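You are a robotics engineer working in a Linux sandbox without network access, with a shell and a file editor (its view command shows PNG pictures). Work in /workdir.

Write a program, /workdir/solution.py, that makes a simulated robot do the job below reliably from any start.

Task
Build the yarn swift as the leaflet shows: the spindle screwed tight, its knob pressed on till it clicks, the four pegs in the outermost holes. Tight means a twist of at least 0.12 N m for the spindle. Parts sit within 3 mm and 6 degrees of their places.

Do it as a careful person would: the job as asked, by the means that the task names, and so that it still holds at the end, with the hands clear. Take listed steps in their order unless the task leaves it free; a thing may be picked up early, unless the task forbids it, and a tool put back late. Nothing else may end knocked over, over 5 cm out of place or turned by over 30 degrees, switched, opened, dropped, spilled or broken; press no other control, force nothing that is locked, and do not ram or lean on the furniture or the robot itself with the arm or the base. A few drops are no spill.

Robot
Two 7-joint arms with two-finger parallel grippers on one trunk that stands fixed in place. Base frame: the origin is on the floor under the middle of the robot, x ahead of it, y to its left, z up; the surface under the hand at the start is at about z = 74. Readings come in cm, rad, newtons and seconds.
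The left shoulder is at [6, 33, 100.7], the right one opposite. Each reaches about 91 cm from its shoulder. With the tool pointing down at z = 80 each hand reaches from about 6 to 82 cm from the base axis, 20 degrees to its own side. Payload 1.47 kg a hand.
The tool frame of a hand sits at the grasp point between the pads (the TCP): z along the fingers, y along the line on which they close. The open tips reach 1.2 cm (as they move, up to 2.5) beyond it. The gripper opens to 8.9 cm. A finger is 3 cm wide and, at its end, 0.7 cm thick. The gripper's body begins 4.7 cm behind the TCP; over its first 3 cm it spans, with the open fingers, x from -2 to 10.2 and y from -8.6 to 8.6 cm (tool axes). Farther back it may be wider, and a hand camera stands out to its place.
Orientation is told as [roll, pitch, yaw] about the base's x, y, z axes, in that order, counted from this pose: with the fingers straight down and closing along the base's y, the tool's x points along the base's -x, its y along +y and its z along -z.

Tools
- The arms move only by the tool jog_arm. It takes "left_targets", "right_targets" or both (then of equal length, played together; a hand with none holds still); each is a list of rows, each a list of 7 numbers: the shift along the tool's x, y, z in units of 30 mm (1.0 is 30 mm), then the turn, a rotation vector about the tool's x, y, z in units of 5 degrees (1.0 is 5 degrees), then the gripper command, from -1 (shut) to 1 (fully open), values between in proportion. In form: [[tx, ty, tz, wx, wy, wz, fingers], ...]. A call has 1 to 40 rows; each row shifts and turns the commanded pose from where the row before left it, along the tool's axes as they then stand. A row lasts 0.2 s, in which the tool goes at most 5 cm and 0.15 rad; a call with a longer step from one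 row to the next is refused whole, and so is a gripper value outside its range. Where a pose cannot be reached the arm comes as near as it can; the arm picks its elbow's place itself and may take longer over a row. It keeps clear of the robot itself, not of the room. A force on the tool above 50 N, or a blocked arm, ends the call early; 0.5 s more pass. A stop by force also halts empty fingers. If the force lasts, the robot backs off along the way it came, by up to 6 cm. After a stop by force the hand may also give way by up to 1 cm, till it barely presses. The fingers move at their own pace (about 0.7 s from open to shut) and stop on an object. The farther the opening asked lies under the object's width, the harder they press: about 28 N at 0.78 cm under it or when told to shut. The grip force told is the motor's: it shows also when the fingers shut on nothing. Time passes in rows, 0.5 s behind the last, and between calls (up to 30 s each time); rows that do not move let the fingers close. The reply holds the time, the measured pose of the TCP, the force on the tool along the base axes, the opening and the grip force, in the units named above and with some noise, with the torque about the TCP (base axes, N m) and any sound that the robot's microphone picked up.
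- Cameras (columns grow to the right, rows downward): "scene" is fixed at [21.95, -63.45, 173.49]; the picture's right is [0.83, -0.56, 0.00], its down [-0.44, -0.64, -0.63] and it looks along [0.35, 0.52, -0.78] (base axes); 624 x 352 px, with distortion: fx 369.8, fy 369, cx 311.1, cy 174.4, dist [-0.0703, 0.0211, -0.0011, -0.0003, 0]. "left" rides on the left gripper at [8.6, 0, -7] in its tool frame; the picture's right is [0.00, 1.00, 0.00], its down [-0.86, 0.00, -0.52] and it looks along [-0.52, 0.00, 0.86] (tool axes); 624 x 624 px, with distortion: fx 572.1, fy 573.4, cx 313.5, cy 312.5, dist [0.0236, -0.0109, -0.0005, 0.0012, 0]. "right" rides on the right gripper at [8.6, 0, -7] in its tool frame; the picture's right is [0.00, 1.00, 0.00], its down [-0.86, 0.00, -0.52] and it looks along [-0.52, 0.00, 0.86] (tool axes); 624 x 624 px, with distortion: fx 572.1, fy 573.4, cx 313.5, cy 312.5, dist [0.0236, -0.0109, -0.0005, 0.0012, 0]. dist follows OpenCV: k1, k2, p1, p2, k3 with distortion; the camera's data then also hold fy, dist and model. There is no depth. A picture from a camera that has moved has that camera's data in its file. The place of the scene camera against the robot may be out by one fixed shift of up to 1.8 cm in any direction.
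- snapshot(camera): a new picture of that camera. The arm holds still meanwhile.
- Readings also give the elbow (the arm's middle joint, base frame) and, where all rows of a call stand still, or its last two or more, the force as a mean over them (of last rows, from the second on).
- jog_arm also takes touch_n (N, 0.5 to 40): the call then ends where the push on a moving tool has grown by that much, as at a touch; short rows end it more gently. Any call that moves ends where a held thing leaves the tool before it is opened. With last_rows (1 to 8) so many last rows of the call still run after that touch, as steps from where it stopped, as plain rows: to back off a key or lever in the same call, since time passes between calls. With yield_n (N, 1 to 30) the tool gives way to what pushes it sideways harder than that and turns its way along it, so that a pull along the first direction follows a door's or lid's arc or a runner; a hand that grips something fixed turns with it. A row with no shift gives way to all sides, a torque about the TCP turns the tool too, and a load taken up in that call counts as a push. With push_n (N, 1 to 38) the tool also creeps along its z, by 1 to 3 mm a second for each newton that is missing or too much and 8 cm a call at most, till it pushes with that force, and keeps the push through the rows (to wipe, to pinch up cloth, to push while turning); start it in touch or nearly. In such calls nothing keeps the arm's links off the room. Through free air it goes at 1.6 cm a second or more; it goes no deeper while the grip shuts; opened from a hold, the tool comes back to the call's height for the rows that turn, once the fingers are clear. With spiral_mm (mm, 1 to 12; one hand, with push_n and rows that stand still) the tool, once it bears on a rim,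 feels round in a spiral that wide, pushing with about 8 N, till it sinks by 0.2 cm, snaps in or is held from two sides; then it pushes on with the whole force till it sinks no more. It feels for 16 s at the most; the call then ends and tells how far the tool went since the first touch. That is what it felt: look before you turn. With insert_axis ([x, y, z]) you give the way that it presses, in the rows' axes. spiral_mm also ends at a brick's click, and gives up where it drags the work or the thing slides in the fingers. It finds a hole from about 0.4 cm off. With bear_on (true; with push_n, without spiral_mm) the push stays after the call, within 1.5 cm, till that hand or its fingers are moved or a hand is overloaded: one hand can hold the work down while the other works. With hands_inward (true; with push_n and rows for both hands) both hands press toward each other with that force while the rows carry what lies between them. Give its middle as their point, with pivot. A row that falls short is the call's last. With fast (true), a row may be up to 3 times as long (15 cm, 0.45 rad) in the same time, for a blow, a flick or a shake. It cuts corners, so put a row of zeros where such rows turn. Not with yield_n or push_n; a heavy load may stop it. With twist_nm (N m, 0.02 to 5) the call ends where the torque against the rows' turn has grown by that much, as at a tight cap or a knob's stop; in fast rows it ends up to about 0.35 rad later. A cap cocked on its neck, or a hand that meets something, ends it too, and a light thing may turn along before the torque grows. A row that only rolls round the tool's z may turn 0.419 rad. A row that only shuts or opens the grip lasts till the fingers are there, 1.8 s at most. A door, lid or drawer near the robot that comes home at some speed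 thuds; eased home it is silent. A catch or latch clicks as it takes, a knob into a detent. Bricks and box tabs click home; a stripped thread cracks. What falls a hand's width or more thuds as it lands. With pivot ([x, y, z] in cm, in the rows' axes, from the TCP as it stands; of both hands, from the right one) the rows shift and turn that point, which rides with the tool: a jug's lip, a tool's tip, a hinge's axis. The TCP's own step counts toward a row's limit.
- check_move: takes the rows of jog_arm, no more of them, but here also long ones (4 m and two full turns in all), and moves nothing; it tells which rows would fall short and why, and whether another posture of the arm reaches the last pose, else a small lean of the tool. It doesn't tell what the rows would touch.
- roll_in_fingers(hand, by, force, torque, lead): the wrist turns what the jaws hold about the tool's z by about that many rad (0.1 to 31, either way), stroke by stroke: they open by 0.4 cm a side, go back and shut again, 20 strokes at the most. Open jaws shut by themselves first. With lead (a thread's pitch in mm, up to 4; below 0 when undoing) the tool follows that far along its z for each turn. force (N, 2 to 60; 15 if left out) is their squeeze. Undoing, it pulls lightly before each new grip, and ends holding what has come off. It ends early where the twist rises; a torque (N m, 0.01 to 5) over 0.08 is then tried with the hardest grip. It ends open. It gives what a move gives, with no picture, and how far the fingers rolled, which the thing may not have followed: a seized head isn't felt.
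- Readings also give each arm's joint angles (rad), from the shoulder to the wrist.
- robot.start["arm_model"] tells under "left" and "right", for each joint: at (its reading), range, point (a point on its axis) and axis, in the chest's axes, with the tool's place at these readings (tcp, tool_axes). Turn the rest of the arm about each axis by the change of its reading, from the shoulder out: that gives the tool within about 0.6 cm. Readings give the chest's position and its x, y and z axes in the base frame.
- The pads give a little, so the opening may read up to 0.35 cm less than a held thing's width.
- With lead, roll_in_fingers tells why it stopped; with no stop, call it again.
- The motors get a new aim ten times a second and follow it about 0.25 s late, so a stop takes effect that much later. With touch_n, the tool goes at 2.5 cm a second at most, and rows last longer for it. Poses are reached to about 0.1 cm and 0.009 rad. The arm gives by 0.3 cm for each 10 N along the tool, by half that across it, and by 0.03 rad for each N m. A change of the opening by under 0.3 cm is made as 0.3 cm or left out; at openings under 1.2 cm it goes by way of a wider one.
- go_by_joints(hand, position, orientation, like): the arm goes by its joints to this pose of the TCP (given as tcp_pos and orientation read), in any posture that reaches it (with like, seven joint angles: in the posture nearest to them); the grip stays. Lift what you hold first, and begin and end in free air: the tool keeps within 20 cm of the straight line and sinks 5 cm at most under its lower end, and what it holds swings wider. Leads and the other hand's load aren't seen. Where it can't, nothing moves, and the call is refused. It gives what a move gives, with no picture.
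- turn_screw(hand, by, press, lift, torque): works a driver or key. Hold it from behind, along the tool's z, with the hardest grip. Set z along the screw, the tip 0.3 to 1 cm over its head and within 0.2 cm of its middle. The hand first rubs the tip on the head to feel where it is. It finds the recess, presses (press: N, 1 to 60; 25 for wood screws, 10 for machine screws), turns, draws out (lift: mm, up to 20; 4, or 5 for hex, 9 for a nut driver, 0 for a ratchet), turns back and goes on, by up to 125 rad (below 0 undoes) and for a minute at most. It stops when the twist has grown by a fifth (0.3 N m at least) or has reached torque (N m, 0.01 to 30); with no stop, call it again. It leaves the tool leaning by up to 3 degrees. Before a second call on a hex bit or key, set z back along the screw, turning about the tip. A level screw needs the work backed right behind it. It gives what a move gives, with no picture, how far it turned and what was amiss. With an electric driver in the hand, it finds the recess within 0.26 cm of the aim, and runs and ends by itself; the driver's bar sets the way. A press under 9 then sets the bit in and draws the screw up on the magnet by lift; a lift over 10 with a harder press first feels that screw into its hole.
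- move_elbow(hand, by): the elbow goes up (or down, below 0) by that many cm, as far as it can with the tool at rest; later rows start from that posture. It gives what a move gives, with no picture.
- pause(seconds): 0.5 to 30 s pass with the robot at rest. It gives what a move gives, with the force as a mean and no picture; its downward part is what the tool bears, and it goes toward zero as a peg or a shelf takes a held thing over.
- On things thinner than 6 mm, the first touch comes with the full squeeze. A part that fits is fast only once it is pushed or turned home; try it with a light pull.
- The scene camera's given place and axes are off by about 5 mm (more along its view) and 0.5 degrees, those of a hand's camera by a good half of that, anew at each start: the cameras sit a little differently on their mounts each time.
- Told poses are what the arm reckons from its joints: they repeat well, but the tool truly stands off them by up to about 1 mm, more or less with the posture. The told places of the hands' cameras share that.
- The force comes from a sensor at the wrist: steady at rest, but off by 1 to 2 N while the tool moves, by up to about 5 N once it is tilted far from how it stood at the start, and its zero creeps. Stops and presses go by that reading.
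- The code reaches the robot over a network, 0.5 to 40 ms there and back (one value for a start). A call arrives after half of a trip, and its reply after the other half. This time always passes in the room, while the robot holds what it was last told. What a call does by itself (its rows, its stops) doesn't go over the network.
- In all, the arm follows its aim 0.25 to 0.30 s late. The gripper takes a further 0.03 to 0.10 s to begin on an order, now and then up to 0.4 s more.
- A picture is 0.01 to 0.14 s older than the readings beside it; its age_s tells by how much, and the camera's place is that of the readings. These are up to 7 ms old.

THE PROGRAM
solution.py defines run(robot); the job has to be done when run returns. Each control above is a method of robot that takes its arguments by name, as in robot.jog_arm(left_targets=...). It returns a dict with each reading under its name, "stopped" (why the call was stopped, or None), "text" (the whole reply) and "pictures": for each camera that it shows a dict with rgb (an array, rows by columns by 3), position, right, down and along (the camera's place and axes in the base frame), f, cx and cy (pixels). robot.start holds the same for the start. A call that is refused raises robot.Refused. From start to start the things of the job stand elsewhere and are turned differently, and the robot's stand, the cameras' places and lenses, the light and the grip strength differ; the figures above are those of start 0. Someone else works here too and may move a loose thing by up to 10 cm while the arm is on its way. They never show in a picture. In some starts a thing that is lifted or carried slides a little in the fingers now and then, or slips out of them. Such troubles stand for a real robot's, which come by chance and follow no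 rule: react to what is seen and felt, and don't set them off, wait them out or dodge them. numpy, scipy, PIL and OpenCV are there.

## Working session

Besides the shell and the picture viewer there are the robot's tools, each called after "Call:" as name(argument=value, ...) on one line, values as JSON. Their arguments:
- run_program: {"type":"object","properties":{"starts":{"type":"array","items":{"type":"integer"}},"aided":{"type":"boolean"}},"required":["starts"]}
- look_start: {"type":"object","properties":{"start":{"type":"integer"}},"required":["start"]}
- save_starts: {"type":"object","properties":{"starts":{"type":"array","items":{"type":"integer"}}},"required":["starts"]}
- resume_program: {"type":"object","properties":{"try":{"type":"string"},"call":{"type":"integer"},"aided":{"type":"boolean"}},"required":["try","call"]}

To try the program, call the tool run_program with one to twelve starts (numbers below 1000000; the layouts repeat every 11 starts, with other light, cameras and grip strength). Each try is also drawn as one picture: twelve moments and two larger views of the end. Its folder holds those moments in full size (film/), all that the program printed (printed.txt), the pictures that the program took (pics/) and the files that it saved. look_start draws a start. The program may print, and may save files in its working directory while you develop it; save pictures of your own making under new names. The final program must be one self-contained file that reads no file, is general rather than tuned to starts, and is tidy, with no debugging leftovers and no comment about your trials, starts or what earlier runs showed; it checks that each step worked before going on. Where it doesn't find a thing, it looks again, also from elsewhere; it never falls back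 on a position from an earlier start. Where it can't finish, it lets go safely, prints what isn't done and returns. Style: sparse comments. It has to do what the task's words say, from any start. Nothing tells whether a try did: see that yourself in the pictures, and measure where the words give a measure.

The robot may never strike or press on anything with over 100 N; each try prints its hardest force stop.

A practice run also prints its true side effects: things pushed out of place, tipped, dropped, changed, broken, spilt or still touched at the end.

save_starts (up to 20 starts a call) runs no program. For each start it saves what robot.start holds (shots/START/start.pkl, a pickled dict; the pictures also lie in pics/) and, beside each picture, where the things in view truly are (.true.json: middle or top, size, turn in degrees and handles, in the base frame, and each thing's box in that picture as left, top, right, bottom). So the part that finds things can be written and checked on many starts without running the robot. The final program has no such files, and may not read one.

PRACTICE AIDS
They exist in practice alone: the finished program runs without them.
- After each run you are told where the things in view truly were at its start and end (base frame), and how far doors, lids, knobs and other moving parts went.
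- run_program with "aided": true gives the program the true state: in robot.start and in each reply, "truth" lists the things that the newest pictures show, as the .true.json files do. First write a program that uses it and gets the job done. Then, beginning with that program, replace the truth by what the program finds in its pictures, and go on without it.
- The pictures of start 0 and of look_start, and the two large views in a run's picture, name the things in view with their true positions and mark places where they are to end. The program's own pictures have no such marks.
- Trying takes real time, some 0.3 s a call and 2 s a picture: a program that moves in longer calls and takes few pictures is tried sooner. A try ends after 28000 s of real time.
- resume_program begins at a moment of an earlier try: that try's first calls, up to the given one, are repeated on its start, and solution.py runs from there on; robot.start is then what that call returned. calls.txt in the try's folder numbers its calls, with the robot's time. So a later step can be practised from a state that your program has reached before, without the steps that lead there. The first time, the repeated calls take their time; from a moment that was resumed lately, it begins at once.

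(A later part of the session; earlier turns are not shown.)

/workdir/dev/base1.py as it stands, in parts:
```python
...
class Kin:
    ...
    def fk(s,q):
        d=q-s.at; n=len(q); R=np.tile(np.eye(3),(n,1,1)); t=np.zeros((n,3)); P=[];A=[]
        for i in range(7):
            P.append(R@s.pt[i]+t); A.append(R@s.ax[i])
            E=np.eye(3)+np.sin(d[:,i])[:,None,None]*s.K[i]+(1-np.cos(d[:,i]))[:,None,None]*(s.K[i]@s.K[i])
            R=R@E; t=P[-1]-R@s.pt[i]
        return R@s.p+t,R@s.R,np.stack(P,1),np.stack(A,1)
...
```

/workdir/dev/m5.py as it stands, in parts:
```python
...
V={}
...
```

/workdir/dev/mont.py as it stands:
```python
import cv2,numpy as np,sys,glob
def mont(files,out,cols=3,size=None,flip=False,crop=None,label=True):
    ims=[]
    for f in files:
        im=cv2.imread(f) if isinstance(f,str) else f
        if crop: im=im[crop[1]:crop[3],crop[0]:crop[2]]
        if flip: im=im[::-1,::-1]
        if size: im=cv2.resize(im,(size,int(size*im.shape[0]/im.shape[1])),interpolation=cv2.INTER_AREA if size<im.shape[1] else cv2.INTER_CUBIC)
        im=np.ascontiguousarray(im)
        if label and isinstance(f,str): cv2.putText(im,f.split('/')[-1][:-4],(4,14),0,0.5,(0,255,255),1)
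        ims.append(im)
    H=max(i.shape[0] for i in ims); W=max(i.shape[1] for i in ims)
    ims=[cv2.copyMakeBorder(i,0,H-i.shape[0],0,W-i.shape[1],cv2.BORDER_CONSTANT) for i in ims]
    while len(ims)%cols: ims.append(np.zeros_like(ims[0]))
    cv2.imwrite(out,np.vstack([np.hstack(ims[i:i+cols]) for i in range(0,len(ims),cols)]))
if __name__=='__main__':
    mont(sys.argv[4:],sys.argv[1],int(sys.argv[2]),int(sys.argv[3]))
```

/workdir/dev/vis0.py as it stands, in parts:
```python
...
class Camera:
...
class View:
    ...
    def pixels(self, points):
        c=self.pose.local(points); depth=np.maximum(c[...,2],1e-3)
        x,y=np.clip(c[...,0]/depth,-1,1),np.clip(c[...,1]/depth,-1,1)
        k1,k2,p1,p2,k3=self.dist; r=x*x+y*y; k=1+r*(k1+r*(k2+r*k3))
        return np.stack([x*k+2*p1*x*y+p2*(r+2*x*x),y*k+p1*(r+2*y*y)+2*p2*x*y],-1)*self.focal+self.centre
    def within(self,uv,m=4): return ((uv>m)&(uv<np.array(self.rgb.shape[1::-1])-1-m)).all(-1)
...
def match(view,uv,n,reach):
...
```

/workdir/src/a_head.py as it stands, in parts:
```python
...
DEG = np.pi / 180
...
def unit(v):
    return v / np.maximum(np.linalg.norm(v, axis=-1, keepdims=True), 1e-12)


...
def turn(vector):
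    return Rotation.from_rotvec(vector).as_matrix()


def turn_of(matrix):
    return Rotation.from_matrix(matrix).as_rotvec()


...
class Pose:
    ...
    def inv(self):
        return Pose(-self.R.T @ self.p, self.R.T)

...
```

View /workdir/v/a.png

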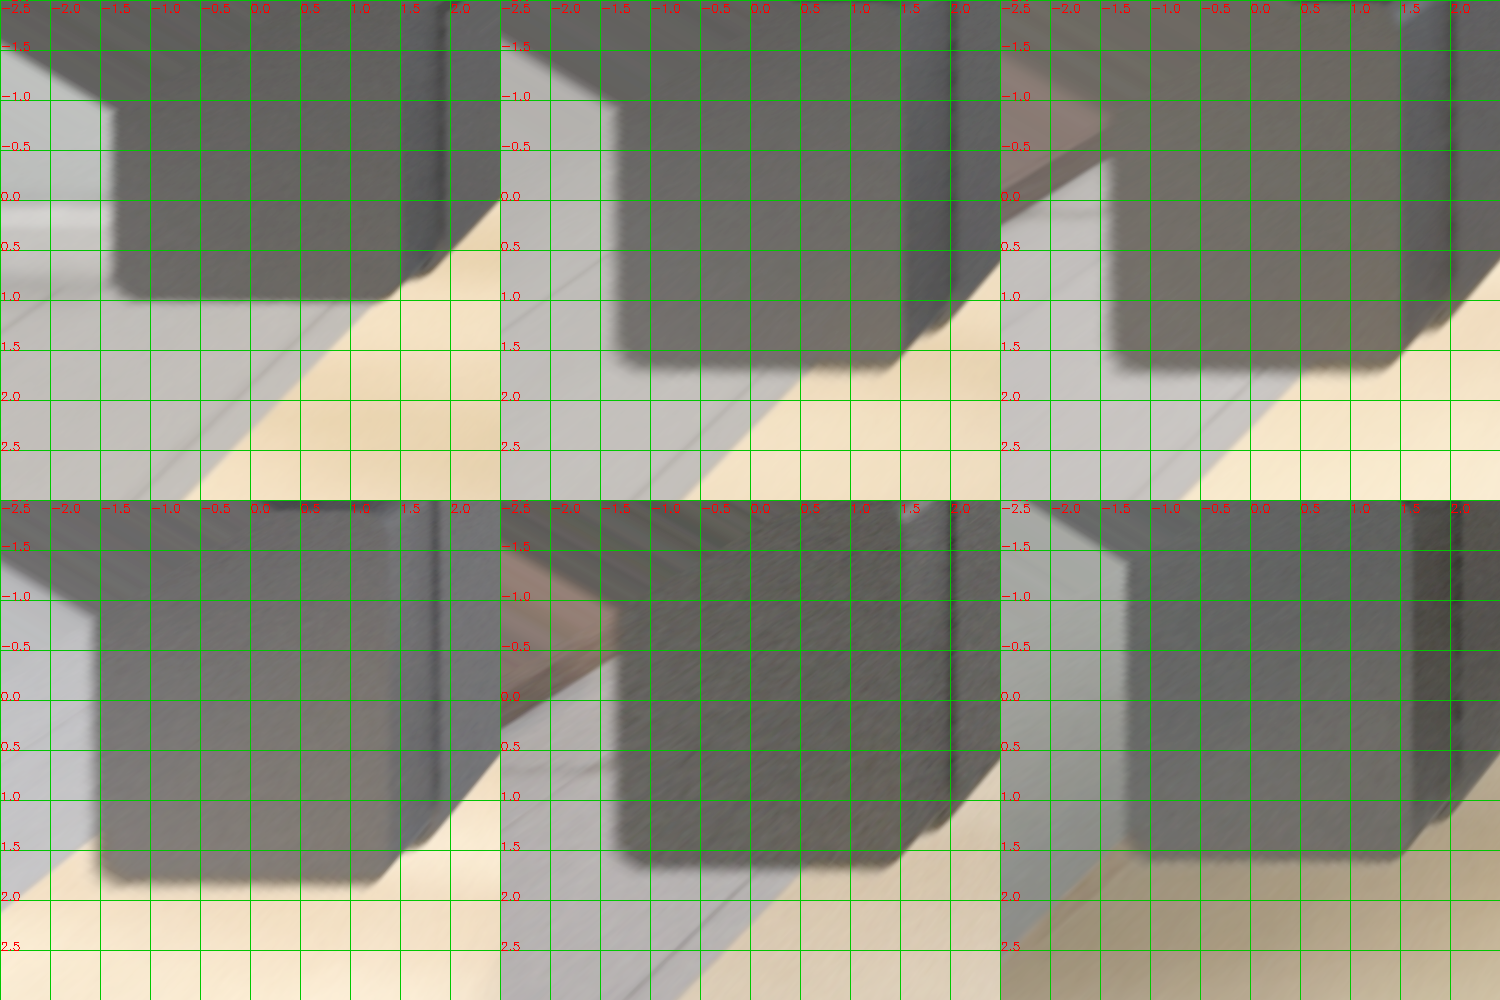

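```bash
cd /workdir; cat > dev/m6.py <<'E'
__name__='x'
exec(open('dev/m5.py').read())
from scipy.optimize import least_squares
for key,vs in V.items():
    log=pickle.load(open(f'data/c{key[0]}.pkl','rb'))
    ms=[(lambda m:np.r_[m.p,m.R[:,2]])(Pose(*l['pose']).inv()@View(l['pic'],None,None,0).told) for l in log if l['hand']==key[1] and l['tag'][-1]!='a']
    print(key,np.mean(ms,0).round(4),np.std(ms,0)[:3])
def reach(w): return np.sqrt(5.5**2-(w/2-0.9)**2)-2.94
def wires(d,w,side):
    a,b,top,th,ex,g0=d; z=reach(w); y=w/2+g0; t=np.linspace(0,1,12)[:,None]
    L=[((-a,y,z-0.7),(-a,y,z-1.9)),((-1.1,y,z-b),(1.0,y,z-b)),((ex,y+0.35,z-top),(ex,y+th-0.1,z-top)),((ex+0.08,y+th,z-0.6),(ex+0.08,y+th,z-1.5))]
    return [(np.array(p)+t*(np.array(q)-p))*[1,side,1] for p,q in L]
d=np.array([1.46,0.28,0.25,0.7,1.45,0.0]); mounts={k:np.zeros(6) for k in V}; base={k:v[0].camera.mount for k,v in V.items()}
keys=list(V)
def setm(x):
    for i,k in enumerate(keys): V[k][0].camera.mount=base[k]@Pose(x[6+6*i:9+6*i],turn(x[9+6*i:12+6*i]))
x=np.r_[d,np.zeros(36)]
for rr in (10,6,4,3,3):
    setm(x); Ms=[]
    for k in keys:
        for v in V[k][:5]:
            for side in(-1,1):
                for g,W in enumerate(wires(x[:6],v.width,side)):
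                    uv=v.pixels(v.tool(W)); t=unit(uv[-1]-uv[0]); n=np.tile(t[::-1]*[1,-1],(12,1))
                    o,s=match(v,uv,n,rr); Ms.append((v,side,g,uv+n*o[:,None],n,np.clip((s-3)/6,0,1)*v.within(uv)))
    def f(x):
        setm(x)
        r=[w*np.sum(n*(v.pixels(v.tool(wires(x[:6],v.width,side)[g]))-goal),1) for v,side,g,goal,n,w in Ms]
        return np.concatenate(r+[x[6:]/np.tile([.03]*3+[.001]*3,6)*2,[(x[4]-1.45)*1e3,x[5]*1e3]])
    o=least_squares(f,x,loss='cauchy',f_scale=max(rr/4,1.5),x_scale=np.r_[[.1]*6,np.tile([.1]*3+[.01]*3,6)],max_nfev=6); x=o.x
    print(x[:6],np.median(np.abs(o.fun[o.fun!=0])))
print(x[6:].reshape(6,6)*[1,1,1,57,57,57])
r=o.fun[:len(Ms)*12].reshape(-1,12)
for g in range(4): print(g,[ [round(float(np.median([a for m,a in zip(Ms,r.mean(1)) if m[2]==g and m[1]==s and abs(m[0].width-w)<.3])),2) for s in(-1,1)] for w in (8.88,6.67,4.4,2.2,1.08)])
ims=[]
for v in (V[12,'left'][2],V[1,'right'][1]):
    im=cv2.resize(np.ascontiguousarray((255*(v.rgb[360:,:,::-1]/255.)**.6).astype(np.uint8)),None,fx=2.5,fy=2.5,interpolation=cv2.INTER_CUBIC)
    for s in(-1,1):
        for W in wires(x[:6],v.width,s):
            for u in v.pixels(v.tool(W)): cv2.circle(im,tuple(((u-[0,360]+.5)*2.5).astype(int)),1,(0,255,0),-1)
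    ims.append(im)
mont(ims,'v/a.png',1)
E
time python3 dev/m6.py
```

```text
(1, 'left') [ 8.643 -0.004 -6.994 -0.517 -0.     0.856] [0.025 0.034 0.012]
(1, 'right') [ 8.642 -0.037 -7.004 -0.517  0.     0.856] [0.048 0.041 0.019]
(12, 'left') [ 8.644  0.003 -6.998 -0.517  0.     0.856] [0.031 0.026 0.015]
(12, 'right') [ 8.656  0.018 -6.99  -0.518  0.     0.856] [0.039 0.056 0.016]
(10, 'left') [ 8.625  0.025 -7.    -0.517 -0.001  0.856] [0.035 0.036 0.011]
(10, 'right') [ 8.621  0.043 -6.995 -0.516  0.     0.856] [0.054 0.052 0.022]
[ 1.455  0.268  0.206  0.714  1.459 -0.001] 0.474002030688346
[1.47  0.227 0.262 0.686 1.515 0.006] 0.2481942488993955
[1.456 0.217 0.251 0.687 1.525 0.006] 0.1902761085741755
[1.448 0.211 0.246 0.687 1.533 0.006] 0.1828807591619958
[1.447 0.213 0.248 0.687 1.535 0.006] 0.1850180207897076
[[-0.004 -0.005  0.035  0.001  0.003  0.074]
 [ 0.014  0.012 -0.047 -0.278 -0.006  0.493]
 [-0.001 -0.     0.025  0.003  0.002 -0.093]
 [-0.054  0.006 -0.013 -0.009 -0.007  0.025]
 [-0.032  0.003  0.014  0.013  0.007  0.026]
 [-0.12  -0.052 -0.013 -0.01  -0.02  -0.213]]
0 [[-0.07, 0.03], [0.03, -0.26], [-0.07, 0.08], [-0.31, 0.37], [0.2, -0.15]]
1 [[0.12, -0.06], [-0.23, 0.3], [-0.02, -0.07], [0.26, -0.37], [-0.3, 0.2]]
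2 [[0.01, 0.05], [-0.09, 0.27], [-0.03, 0.04], [0.06, -0.05], [0.13, -0.14]]
3 [[-0.06, 0.03], [0.09, -0.27], [-0.16, 0.04], [-0.26, 0.35], [0.34, -0.17]]
real	0m15.405s
user	0m16.944s
sys	0m0.440s
```

View /workdir/v/a.png

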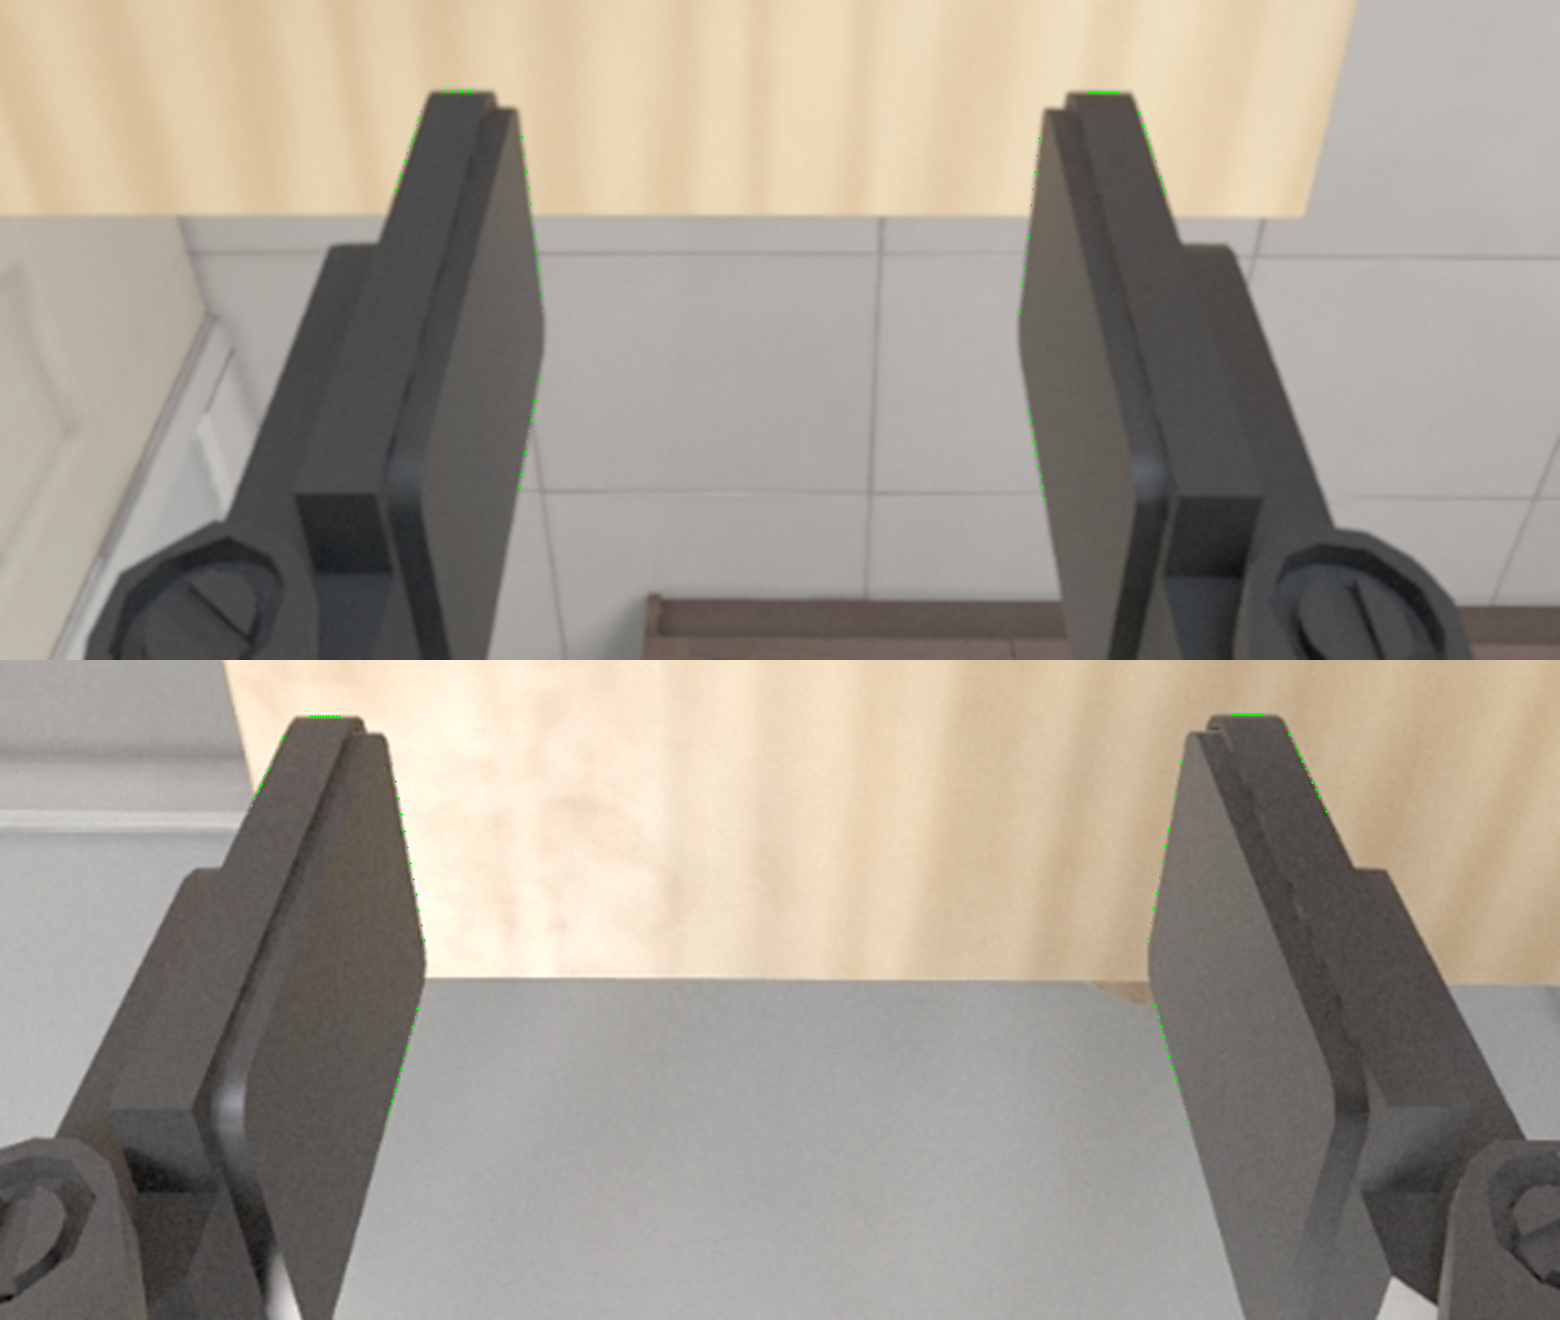

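```bash
cd /workdir; cat > dev/m7.py <<'E'
import pickle,sys; sys.path.insert(0,'dev')
for f in ('src/a_head.py','dev/vis0.py','dev/base1.py'): exec(open(f).read())
np.set_printoptions(precision=3,suppress=True,linewidth=170)
out=pickle.load(open('data/perview.pkl','rb'))
a=np.arcsin(0.51716); MN=Pose([8.64,0,-7],np.array([[0,1,0],[-np.cos(a),0,-np.sin(a)],[-np.sin(a),0,np.cos(a)]]).T)
for (s,h),rows in out.items():
    st=pickle.load(open(f'shots/{s}/start.pkl','rb')); kin=Kin(st['arm_model'][h],np.array(st['chest position']))
    log=[l for l in pickle.load(open(f'data/c{s}.pkl','rb')) if l['hand']==h and l['tag'].endswith(' b')]
    for use in ('cam','tool'):
        A=[];b=[]
        for l,(q,tp,tR,p,R,pt) in zip(log,rows):
            if use=='tool':
                c=Pose(*l['pose'])@MN
                if s==12 and h=='right': print('   ',tp-c.p,turn_of(tR@c.R.T)/DEG,l['pose'][0],round(Pose(*l['pose']).yaw/DEG))
                tp,tR=c.p,c.R
            _,_,P,Ax=kin.fk(q[None]); P,Ax=P[0],Ax[0]
            w=turn_of(R@tR.T); e=(p-tp)+np.cross(w,pt-p)
            J=np.zeros((6,13))
            J[:3,:3]=tR; J[:3,3:6]=np.cross(tR.T,pt-p).T; J[3:,3:6]=tR*10
            J[:3,6:13]=np.cross(Ax,pt-P).T; J[3:,6:13]=Ax.T*10
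            A.append(J); b.append(np.r_[e,w*10])
        A=np.vstack(A); b=np.concatenate(b); sig=np.r_[[.5]*3,[.01]*3,[.003]*7]
        x=np.linalg.solve(A.T@A/.03**2+np.diag(1/sig**2),A.T@b/.03**2); r=(b-A@x).reshape(-1,6)
        print(s,h,use,'mount',x[:3],x[3:6]/DEG,'x',(x[6:13]/DEG).round(2),'rms',r.std(0).round(3).tolist())
E
python3 dev/m7.py
```

```text
1 left cam mount [-0.058 -0.258 -0.086] [-0.147  0.072  0.173] x [-0.02  0.08 -0.04 -0.01  0.02 -0.   -0.01] rms [0.032, 0.014, 0.05, 0.011, 0.017, 0.008]
1 left tool mount [-0.074 -0.245 -0.068] [-0.148  0.104  0.16 ] x [-0.    0.11 -0.01 -0.05  0.03  0.   -0.01] rms [0.022, 0.018, 0.049, 0.015, 0.014, 0.01]
1 right cam mount [-0.01   0.072 -0.601] [-0.099  0.172 -0.359] x [ 0.21  0.18 -0.34 -0.26  0.03  0.25 -0.03] rms [0.016, 0.024, 0.023, 0.016, 0.021, 0.009]
1 right tool mount [-0.006  0.099 -0.603] [-0.079  0.145 -0.266] x [ 0.28  0.18 -0.35 -0.27 -0.01  0.3  -0.02] rms [0.023, 0.023, 0.021, 0.02, 0.021, 0.012]
12 left cam mount [ 0.08  -0.366 -0.379] [-0.017 -0.166  0.057] x [-0.05  0.07 -0.03 -0.08  0.01  0.05 -0.01] rms [0.019, 0.023, 0.044, 0.01, 0.017, 0.005]
12 left tool mount [ 0.073 -0.365 -0.378] [-0.041 -0.15  -0.001] x [ 0.01  0.05 -0.03 -0.06  0.02  0.03 -0.01] rms [0.021, 0.025, 0.04, 0.011, 0.017, 0.008]
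12 right cam mount [-0.08   0.169 -0.125] [-0.066  0.013 -0.391] x [-0.01  0.06  0.03 -0.06 -0.    0.07 -0.02] rms [0.013, 0.015, 0.016, 0.012, 0.019, 0.004]
    [ 0.076  0.058 -0.013] [0.032 0.071 0.02 ] [ 47.4  -22.61  92.96] 150
    [ 0.054  0.043 -0.004] [-0.032 -0.016  0.072] [ 53.4  -26.07  90.01] 150
    [ 0.051  0.044 -0.037] [-0.091  0.071 -0.059] [ 52.54 -19.64  92.96] 90
    [ 0.055  0.025 -0.024] [-0.021  0.012  0.043] [ 52.48 -27.81  89.87] 90
    [ 0.055  0.042 -0.009] [-0.056  0.045 -0.009] [ 54.53 -23.58  93.75] 45
    [0.02  0.044 0.   ] [-0.029  0.005  0.022] [ 58.35 -25.61  92.97] 0
    [ 0.054  0.075 -0.004] [-0.052  0.055  0.02 ] [ 51.48 -25.51  90.03] 0
    [ 0.039  0.046 -0.03 ] [-0.046  0.015 -0.045] [ 48.89 -25.48  87.57] 0
    [ 0.036  0.066 -0.02 ] [-0.07   0.03   0.015] [ 54.56 -27.6   93.75] -45
    [0.05 0.05 0.  ] [ 0.022 -0.008  0.005] [ 52.51 -31.46  92.91] -90
    [ 0.063  0.093 -0.004] [-0.071 -0.007  0.054] [ 52.5  -27.8  105.71] -90
    [ 0.031  0.042 -0.007] [-0.006  0.004  0.012] [ 61.43 -25.58 109.57] 0
    [0.067 0.05  0.01 ] [ 0.027 -0.01   0.074] [ 52.42 -10.91 107.54] 90
12 right tool mount [-0.083  0.165 -0.092] [-0.081  0.033 -0.381] x [ 0.02  0.06  0.02 -0.08  0.01  0.03 -0.03] rms [0.014, 0.015, 0.014, 0.017, 0.021, 0.007]
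10 left cam mount [ 0.029 -0.011  0.216] [ 0.056 -0.029  0.035] x [ 0.01  0.07 -0.07 -0.04  0.06  0.05 -0.01] rms [0.019, 0.021, 0.031, 0.008, 0.024, 0.006]
10 left tool mount [ 0.033 -0.001  0.246] [ 0.074 -0.061  0.082] x [-0.02  0.01 -0.04  0.01  0.04  0.   -0.01] rms [0.019, 0.021, 0.041, 0.009, 0.025, 0.007]
10 right cam mount [ 0.032 -0.242  0.027] [ 0.089  0.103 -0.061] x [ 0.1  -0.01 -0.01  0.06  0.04  0.05 -0.01] rms [0.017, 0.021, 0.027, 0.019, 0.015, 0.01]
10 right tool mount [ 0.018 -0.268  0.108] [ 0.073  0.09  -0.062] x [ 0.03 -0.07 -0.03 -0.    0.07 -0.05 -0.01] rms [0.016, 0.019, 0.037, 0.019, 0.016, 0.008]
```

```bash
cd /workdir; cat > dev/m8.py <<'E'
import pickle,sys; sys.path.insert(0,'dev')
for f in ('src/a_head.py','src/b_shapes.py','dev/vis0.py'): exec(open(f).read())
from scipy.optimize import least_squares
np.set_printoptions(precision=3,suppress=True,linewidth=170)
a=np.arcsin(0.51716); MN=Pose([8.64,0,-7],np.array([[0,1,0],[-np.cos(a),0,-np.sin(a)],[-np.sin(a),0,np.cos(a)]]).T)
M={(1,'left'):([-0.074,-0.245,-0.068],[-0.148,0.104,0.16]),(1,'right'):([-0.006,0.099,-0.603],[-0.079,0.145,-0.266]),(12,'left'):([0.073,-0.365,-0.378],[-0.041,-0.15,0]),(12,'right'):([-0.083,0.165,-0.092],[-0.081,0.033,-0.381]),(10,'left'):([0.033,0,0.246],[0.074,-0.061,0.082]),(10,'right'):([0.018,-0.268,0.108],[0.073,0.09,-0.062])}
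def reach(w): return np.sqrt(5.5**2-(w/2-0.9)**2)-2.94
def wires(d,w,side):
    a,b,top,th,ex,g0,gs=d; z=reach(w); y=w/2+g0+gs*(w-4); t=np.linspace(0,1,12)[:,None]
    L=[((-a,y,z-0.7),(-a,y,z-1.9)),((-1.1,y,z-b),(1.0,y,z-b)),((ex,y+0.35,z-top),(ex,y+th-0.1,z-top)),((ex+0.08,y+th,z-0.6),(ex+0.08,y+th,z-1.5))]
    return [(np.array(p)+t*(np.array(q)-p))*[1,side,1] for p,q in L]
V={};base={}
for (s,h),(p,r) in M.items():
    log=pickle.load(open(f'data/c{s}.pkl','rb')); c=Camera(); base[s,h]=c.mount=Pose(p,turn(np.array(r)*DEG))
    V[s,h]=[View(l['pic'],c,Pose(),l['w']) for l in log if l['tag']=='fingers' and l['hand']==h][:5]
    for v in V[s,h]: v.told=MN
keys=list(V)
def solve(x,freed,prior):
    def setm(x):
        for i,k in enumerate(keys): V[k][0].camera.mount=base[k]@Pose(x[7+6*i:10+6*i],turn(x[10+6*i:13+6*i]))
    d0=x[:7].copy()
    for rr in (6,3,3):
        setm(x); Ms=[]
        for k in keys:
            for v in V[k]:
                for side in(-1,1):
                    for g,W in enumerate(wires(x[:7],v.width,side)):
                        uv=v.pixels(W); t=unit(uv[-1]-uv[0]); n=np.tile(t[::-1]*[1,-1],(12,1))
                        o,s=match(v,uv,n,rr); Ms.append((v,side,g,uv+n*o[:,None],n,np.clip((s-3)/6,0,1)*v.within(uv)))
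        def f(x):
            setm(x)
            r=[w*np.sum(n*(v.pixels(wires(x[:7],v.width,side)[g])-goal),1) for v,side,g,goal,n,w in Ms]
            r=np.concatenate(r); r=np.sign(r)*np.sqrt(np.log1p(r*r))
            return np.r_[r,x[7:]/np.tile([.03]*3+[.001]*3,6)*prior,(x[:7]-d0)*(np.array([0,0,0,0,300,0,0]) if freed else 1e5)]
        o=least_squares(f,x,x_scale=np.r_[[.1]*7,np.tile([.1]*3+[.01]*3,6)],max_nfev=6); x=o.x
    print('dims',x[:7].round(4).tolist(),np.median(np.abs(o.fun[o.fun!=0])))
    for e in x[7:].reshape(6,6): print(e[:3],e[3:]/DEG,'at 20',e[:3]+np.cross(e[3:],[0,0,20]))
    return x
x=solve(np.r_[1.447,.213,.248,.687,1.52,0,0,np.zeros(36)],True,1)
x=solve(x,False,0.02)
E
time python3 dev/m8.py
```

```text
dims [1.4524, 0.2204, 0.2563, 0.6848, 1.521, -0.0001, -0.0015] 0.13470218410423193
[-0.024 -0.014  0.039] [ 0.008 -0.009  0.131] at 20 [-0.028 -0.016  0.039]
[-0.03   0.031 -0.035] [-0.036 -0.03   0.302] at 20 [-0.041  0.044 -0.035]
[-0.005 -0.004  0.05 ] [ 0.019 -0.002 -0.04 ] at 20 [-0.006 -0.011  0.05 ]
[ 0.007  0.005 -0.021] [-0.018 -0.013 -0.02 ] at 20 [ 0.002  0.012 -0.021]
[0.003 0.015 0.029] [-0.013  0.001 -0.015] at 20 [0.003 0.02  0.029]
[-0.009  0.032 -0.022] [-0.04   0.002 -0.079] at 20 [-0.008  0.046 -0.022]
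dims [1.4524, 0.2204, 0.2563, 0.6848, 1.521, -0.0001, -0.0015] 0.11570208640654453
[-0.02  -0.036  0.047] [-0.106 -0.02   0.161] at 20 [-0.027  0.001  0.047]
[-0.006  0.018 -0.032] [-0.099 -0.116  0.384] at 20 [-0.047  0.053 -0.032]
[-0.01   0.005  0.048] [ 0.066  0.017 -0.053] at 20 [-0.004 -0.018  0.048]
[ 0.016 -0.018 -0.015] [-0.136 -0.056 -0.021] at 20 [-0.004  0.03  -0.015]
[ 0.002 -0.002  0.035] [-0.107  0.003 -0.019] at 20 [0.003 0.035 0.035]
[-0.02   0.002 -0.012] [-0.2    0.046 -0.104] at 20 [-0.004  0.071 -0.012]
real	0m21.399s
user	0m23.696s
sys	0m0.296s
```

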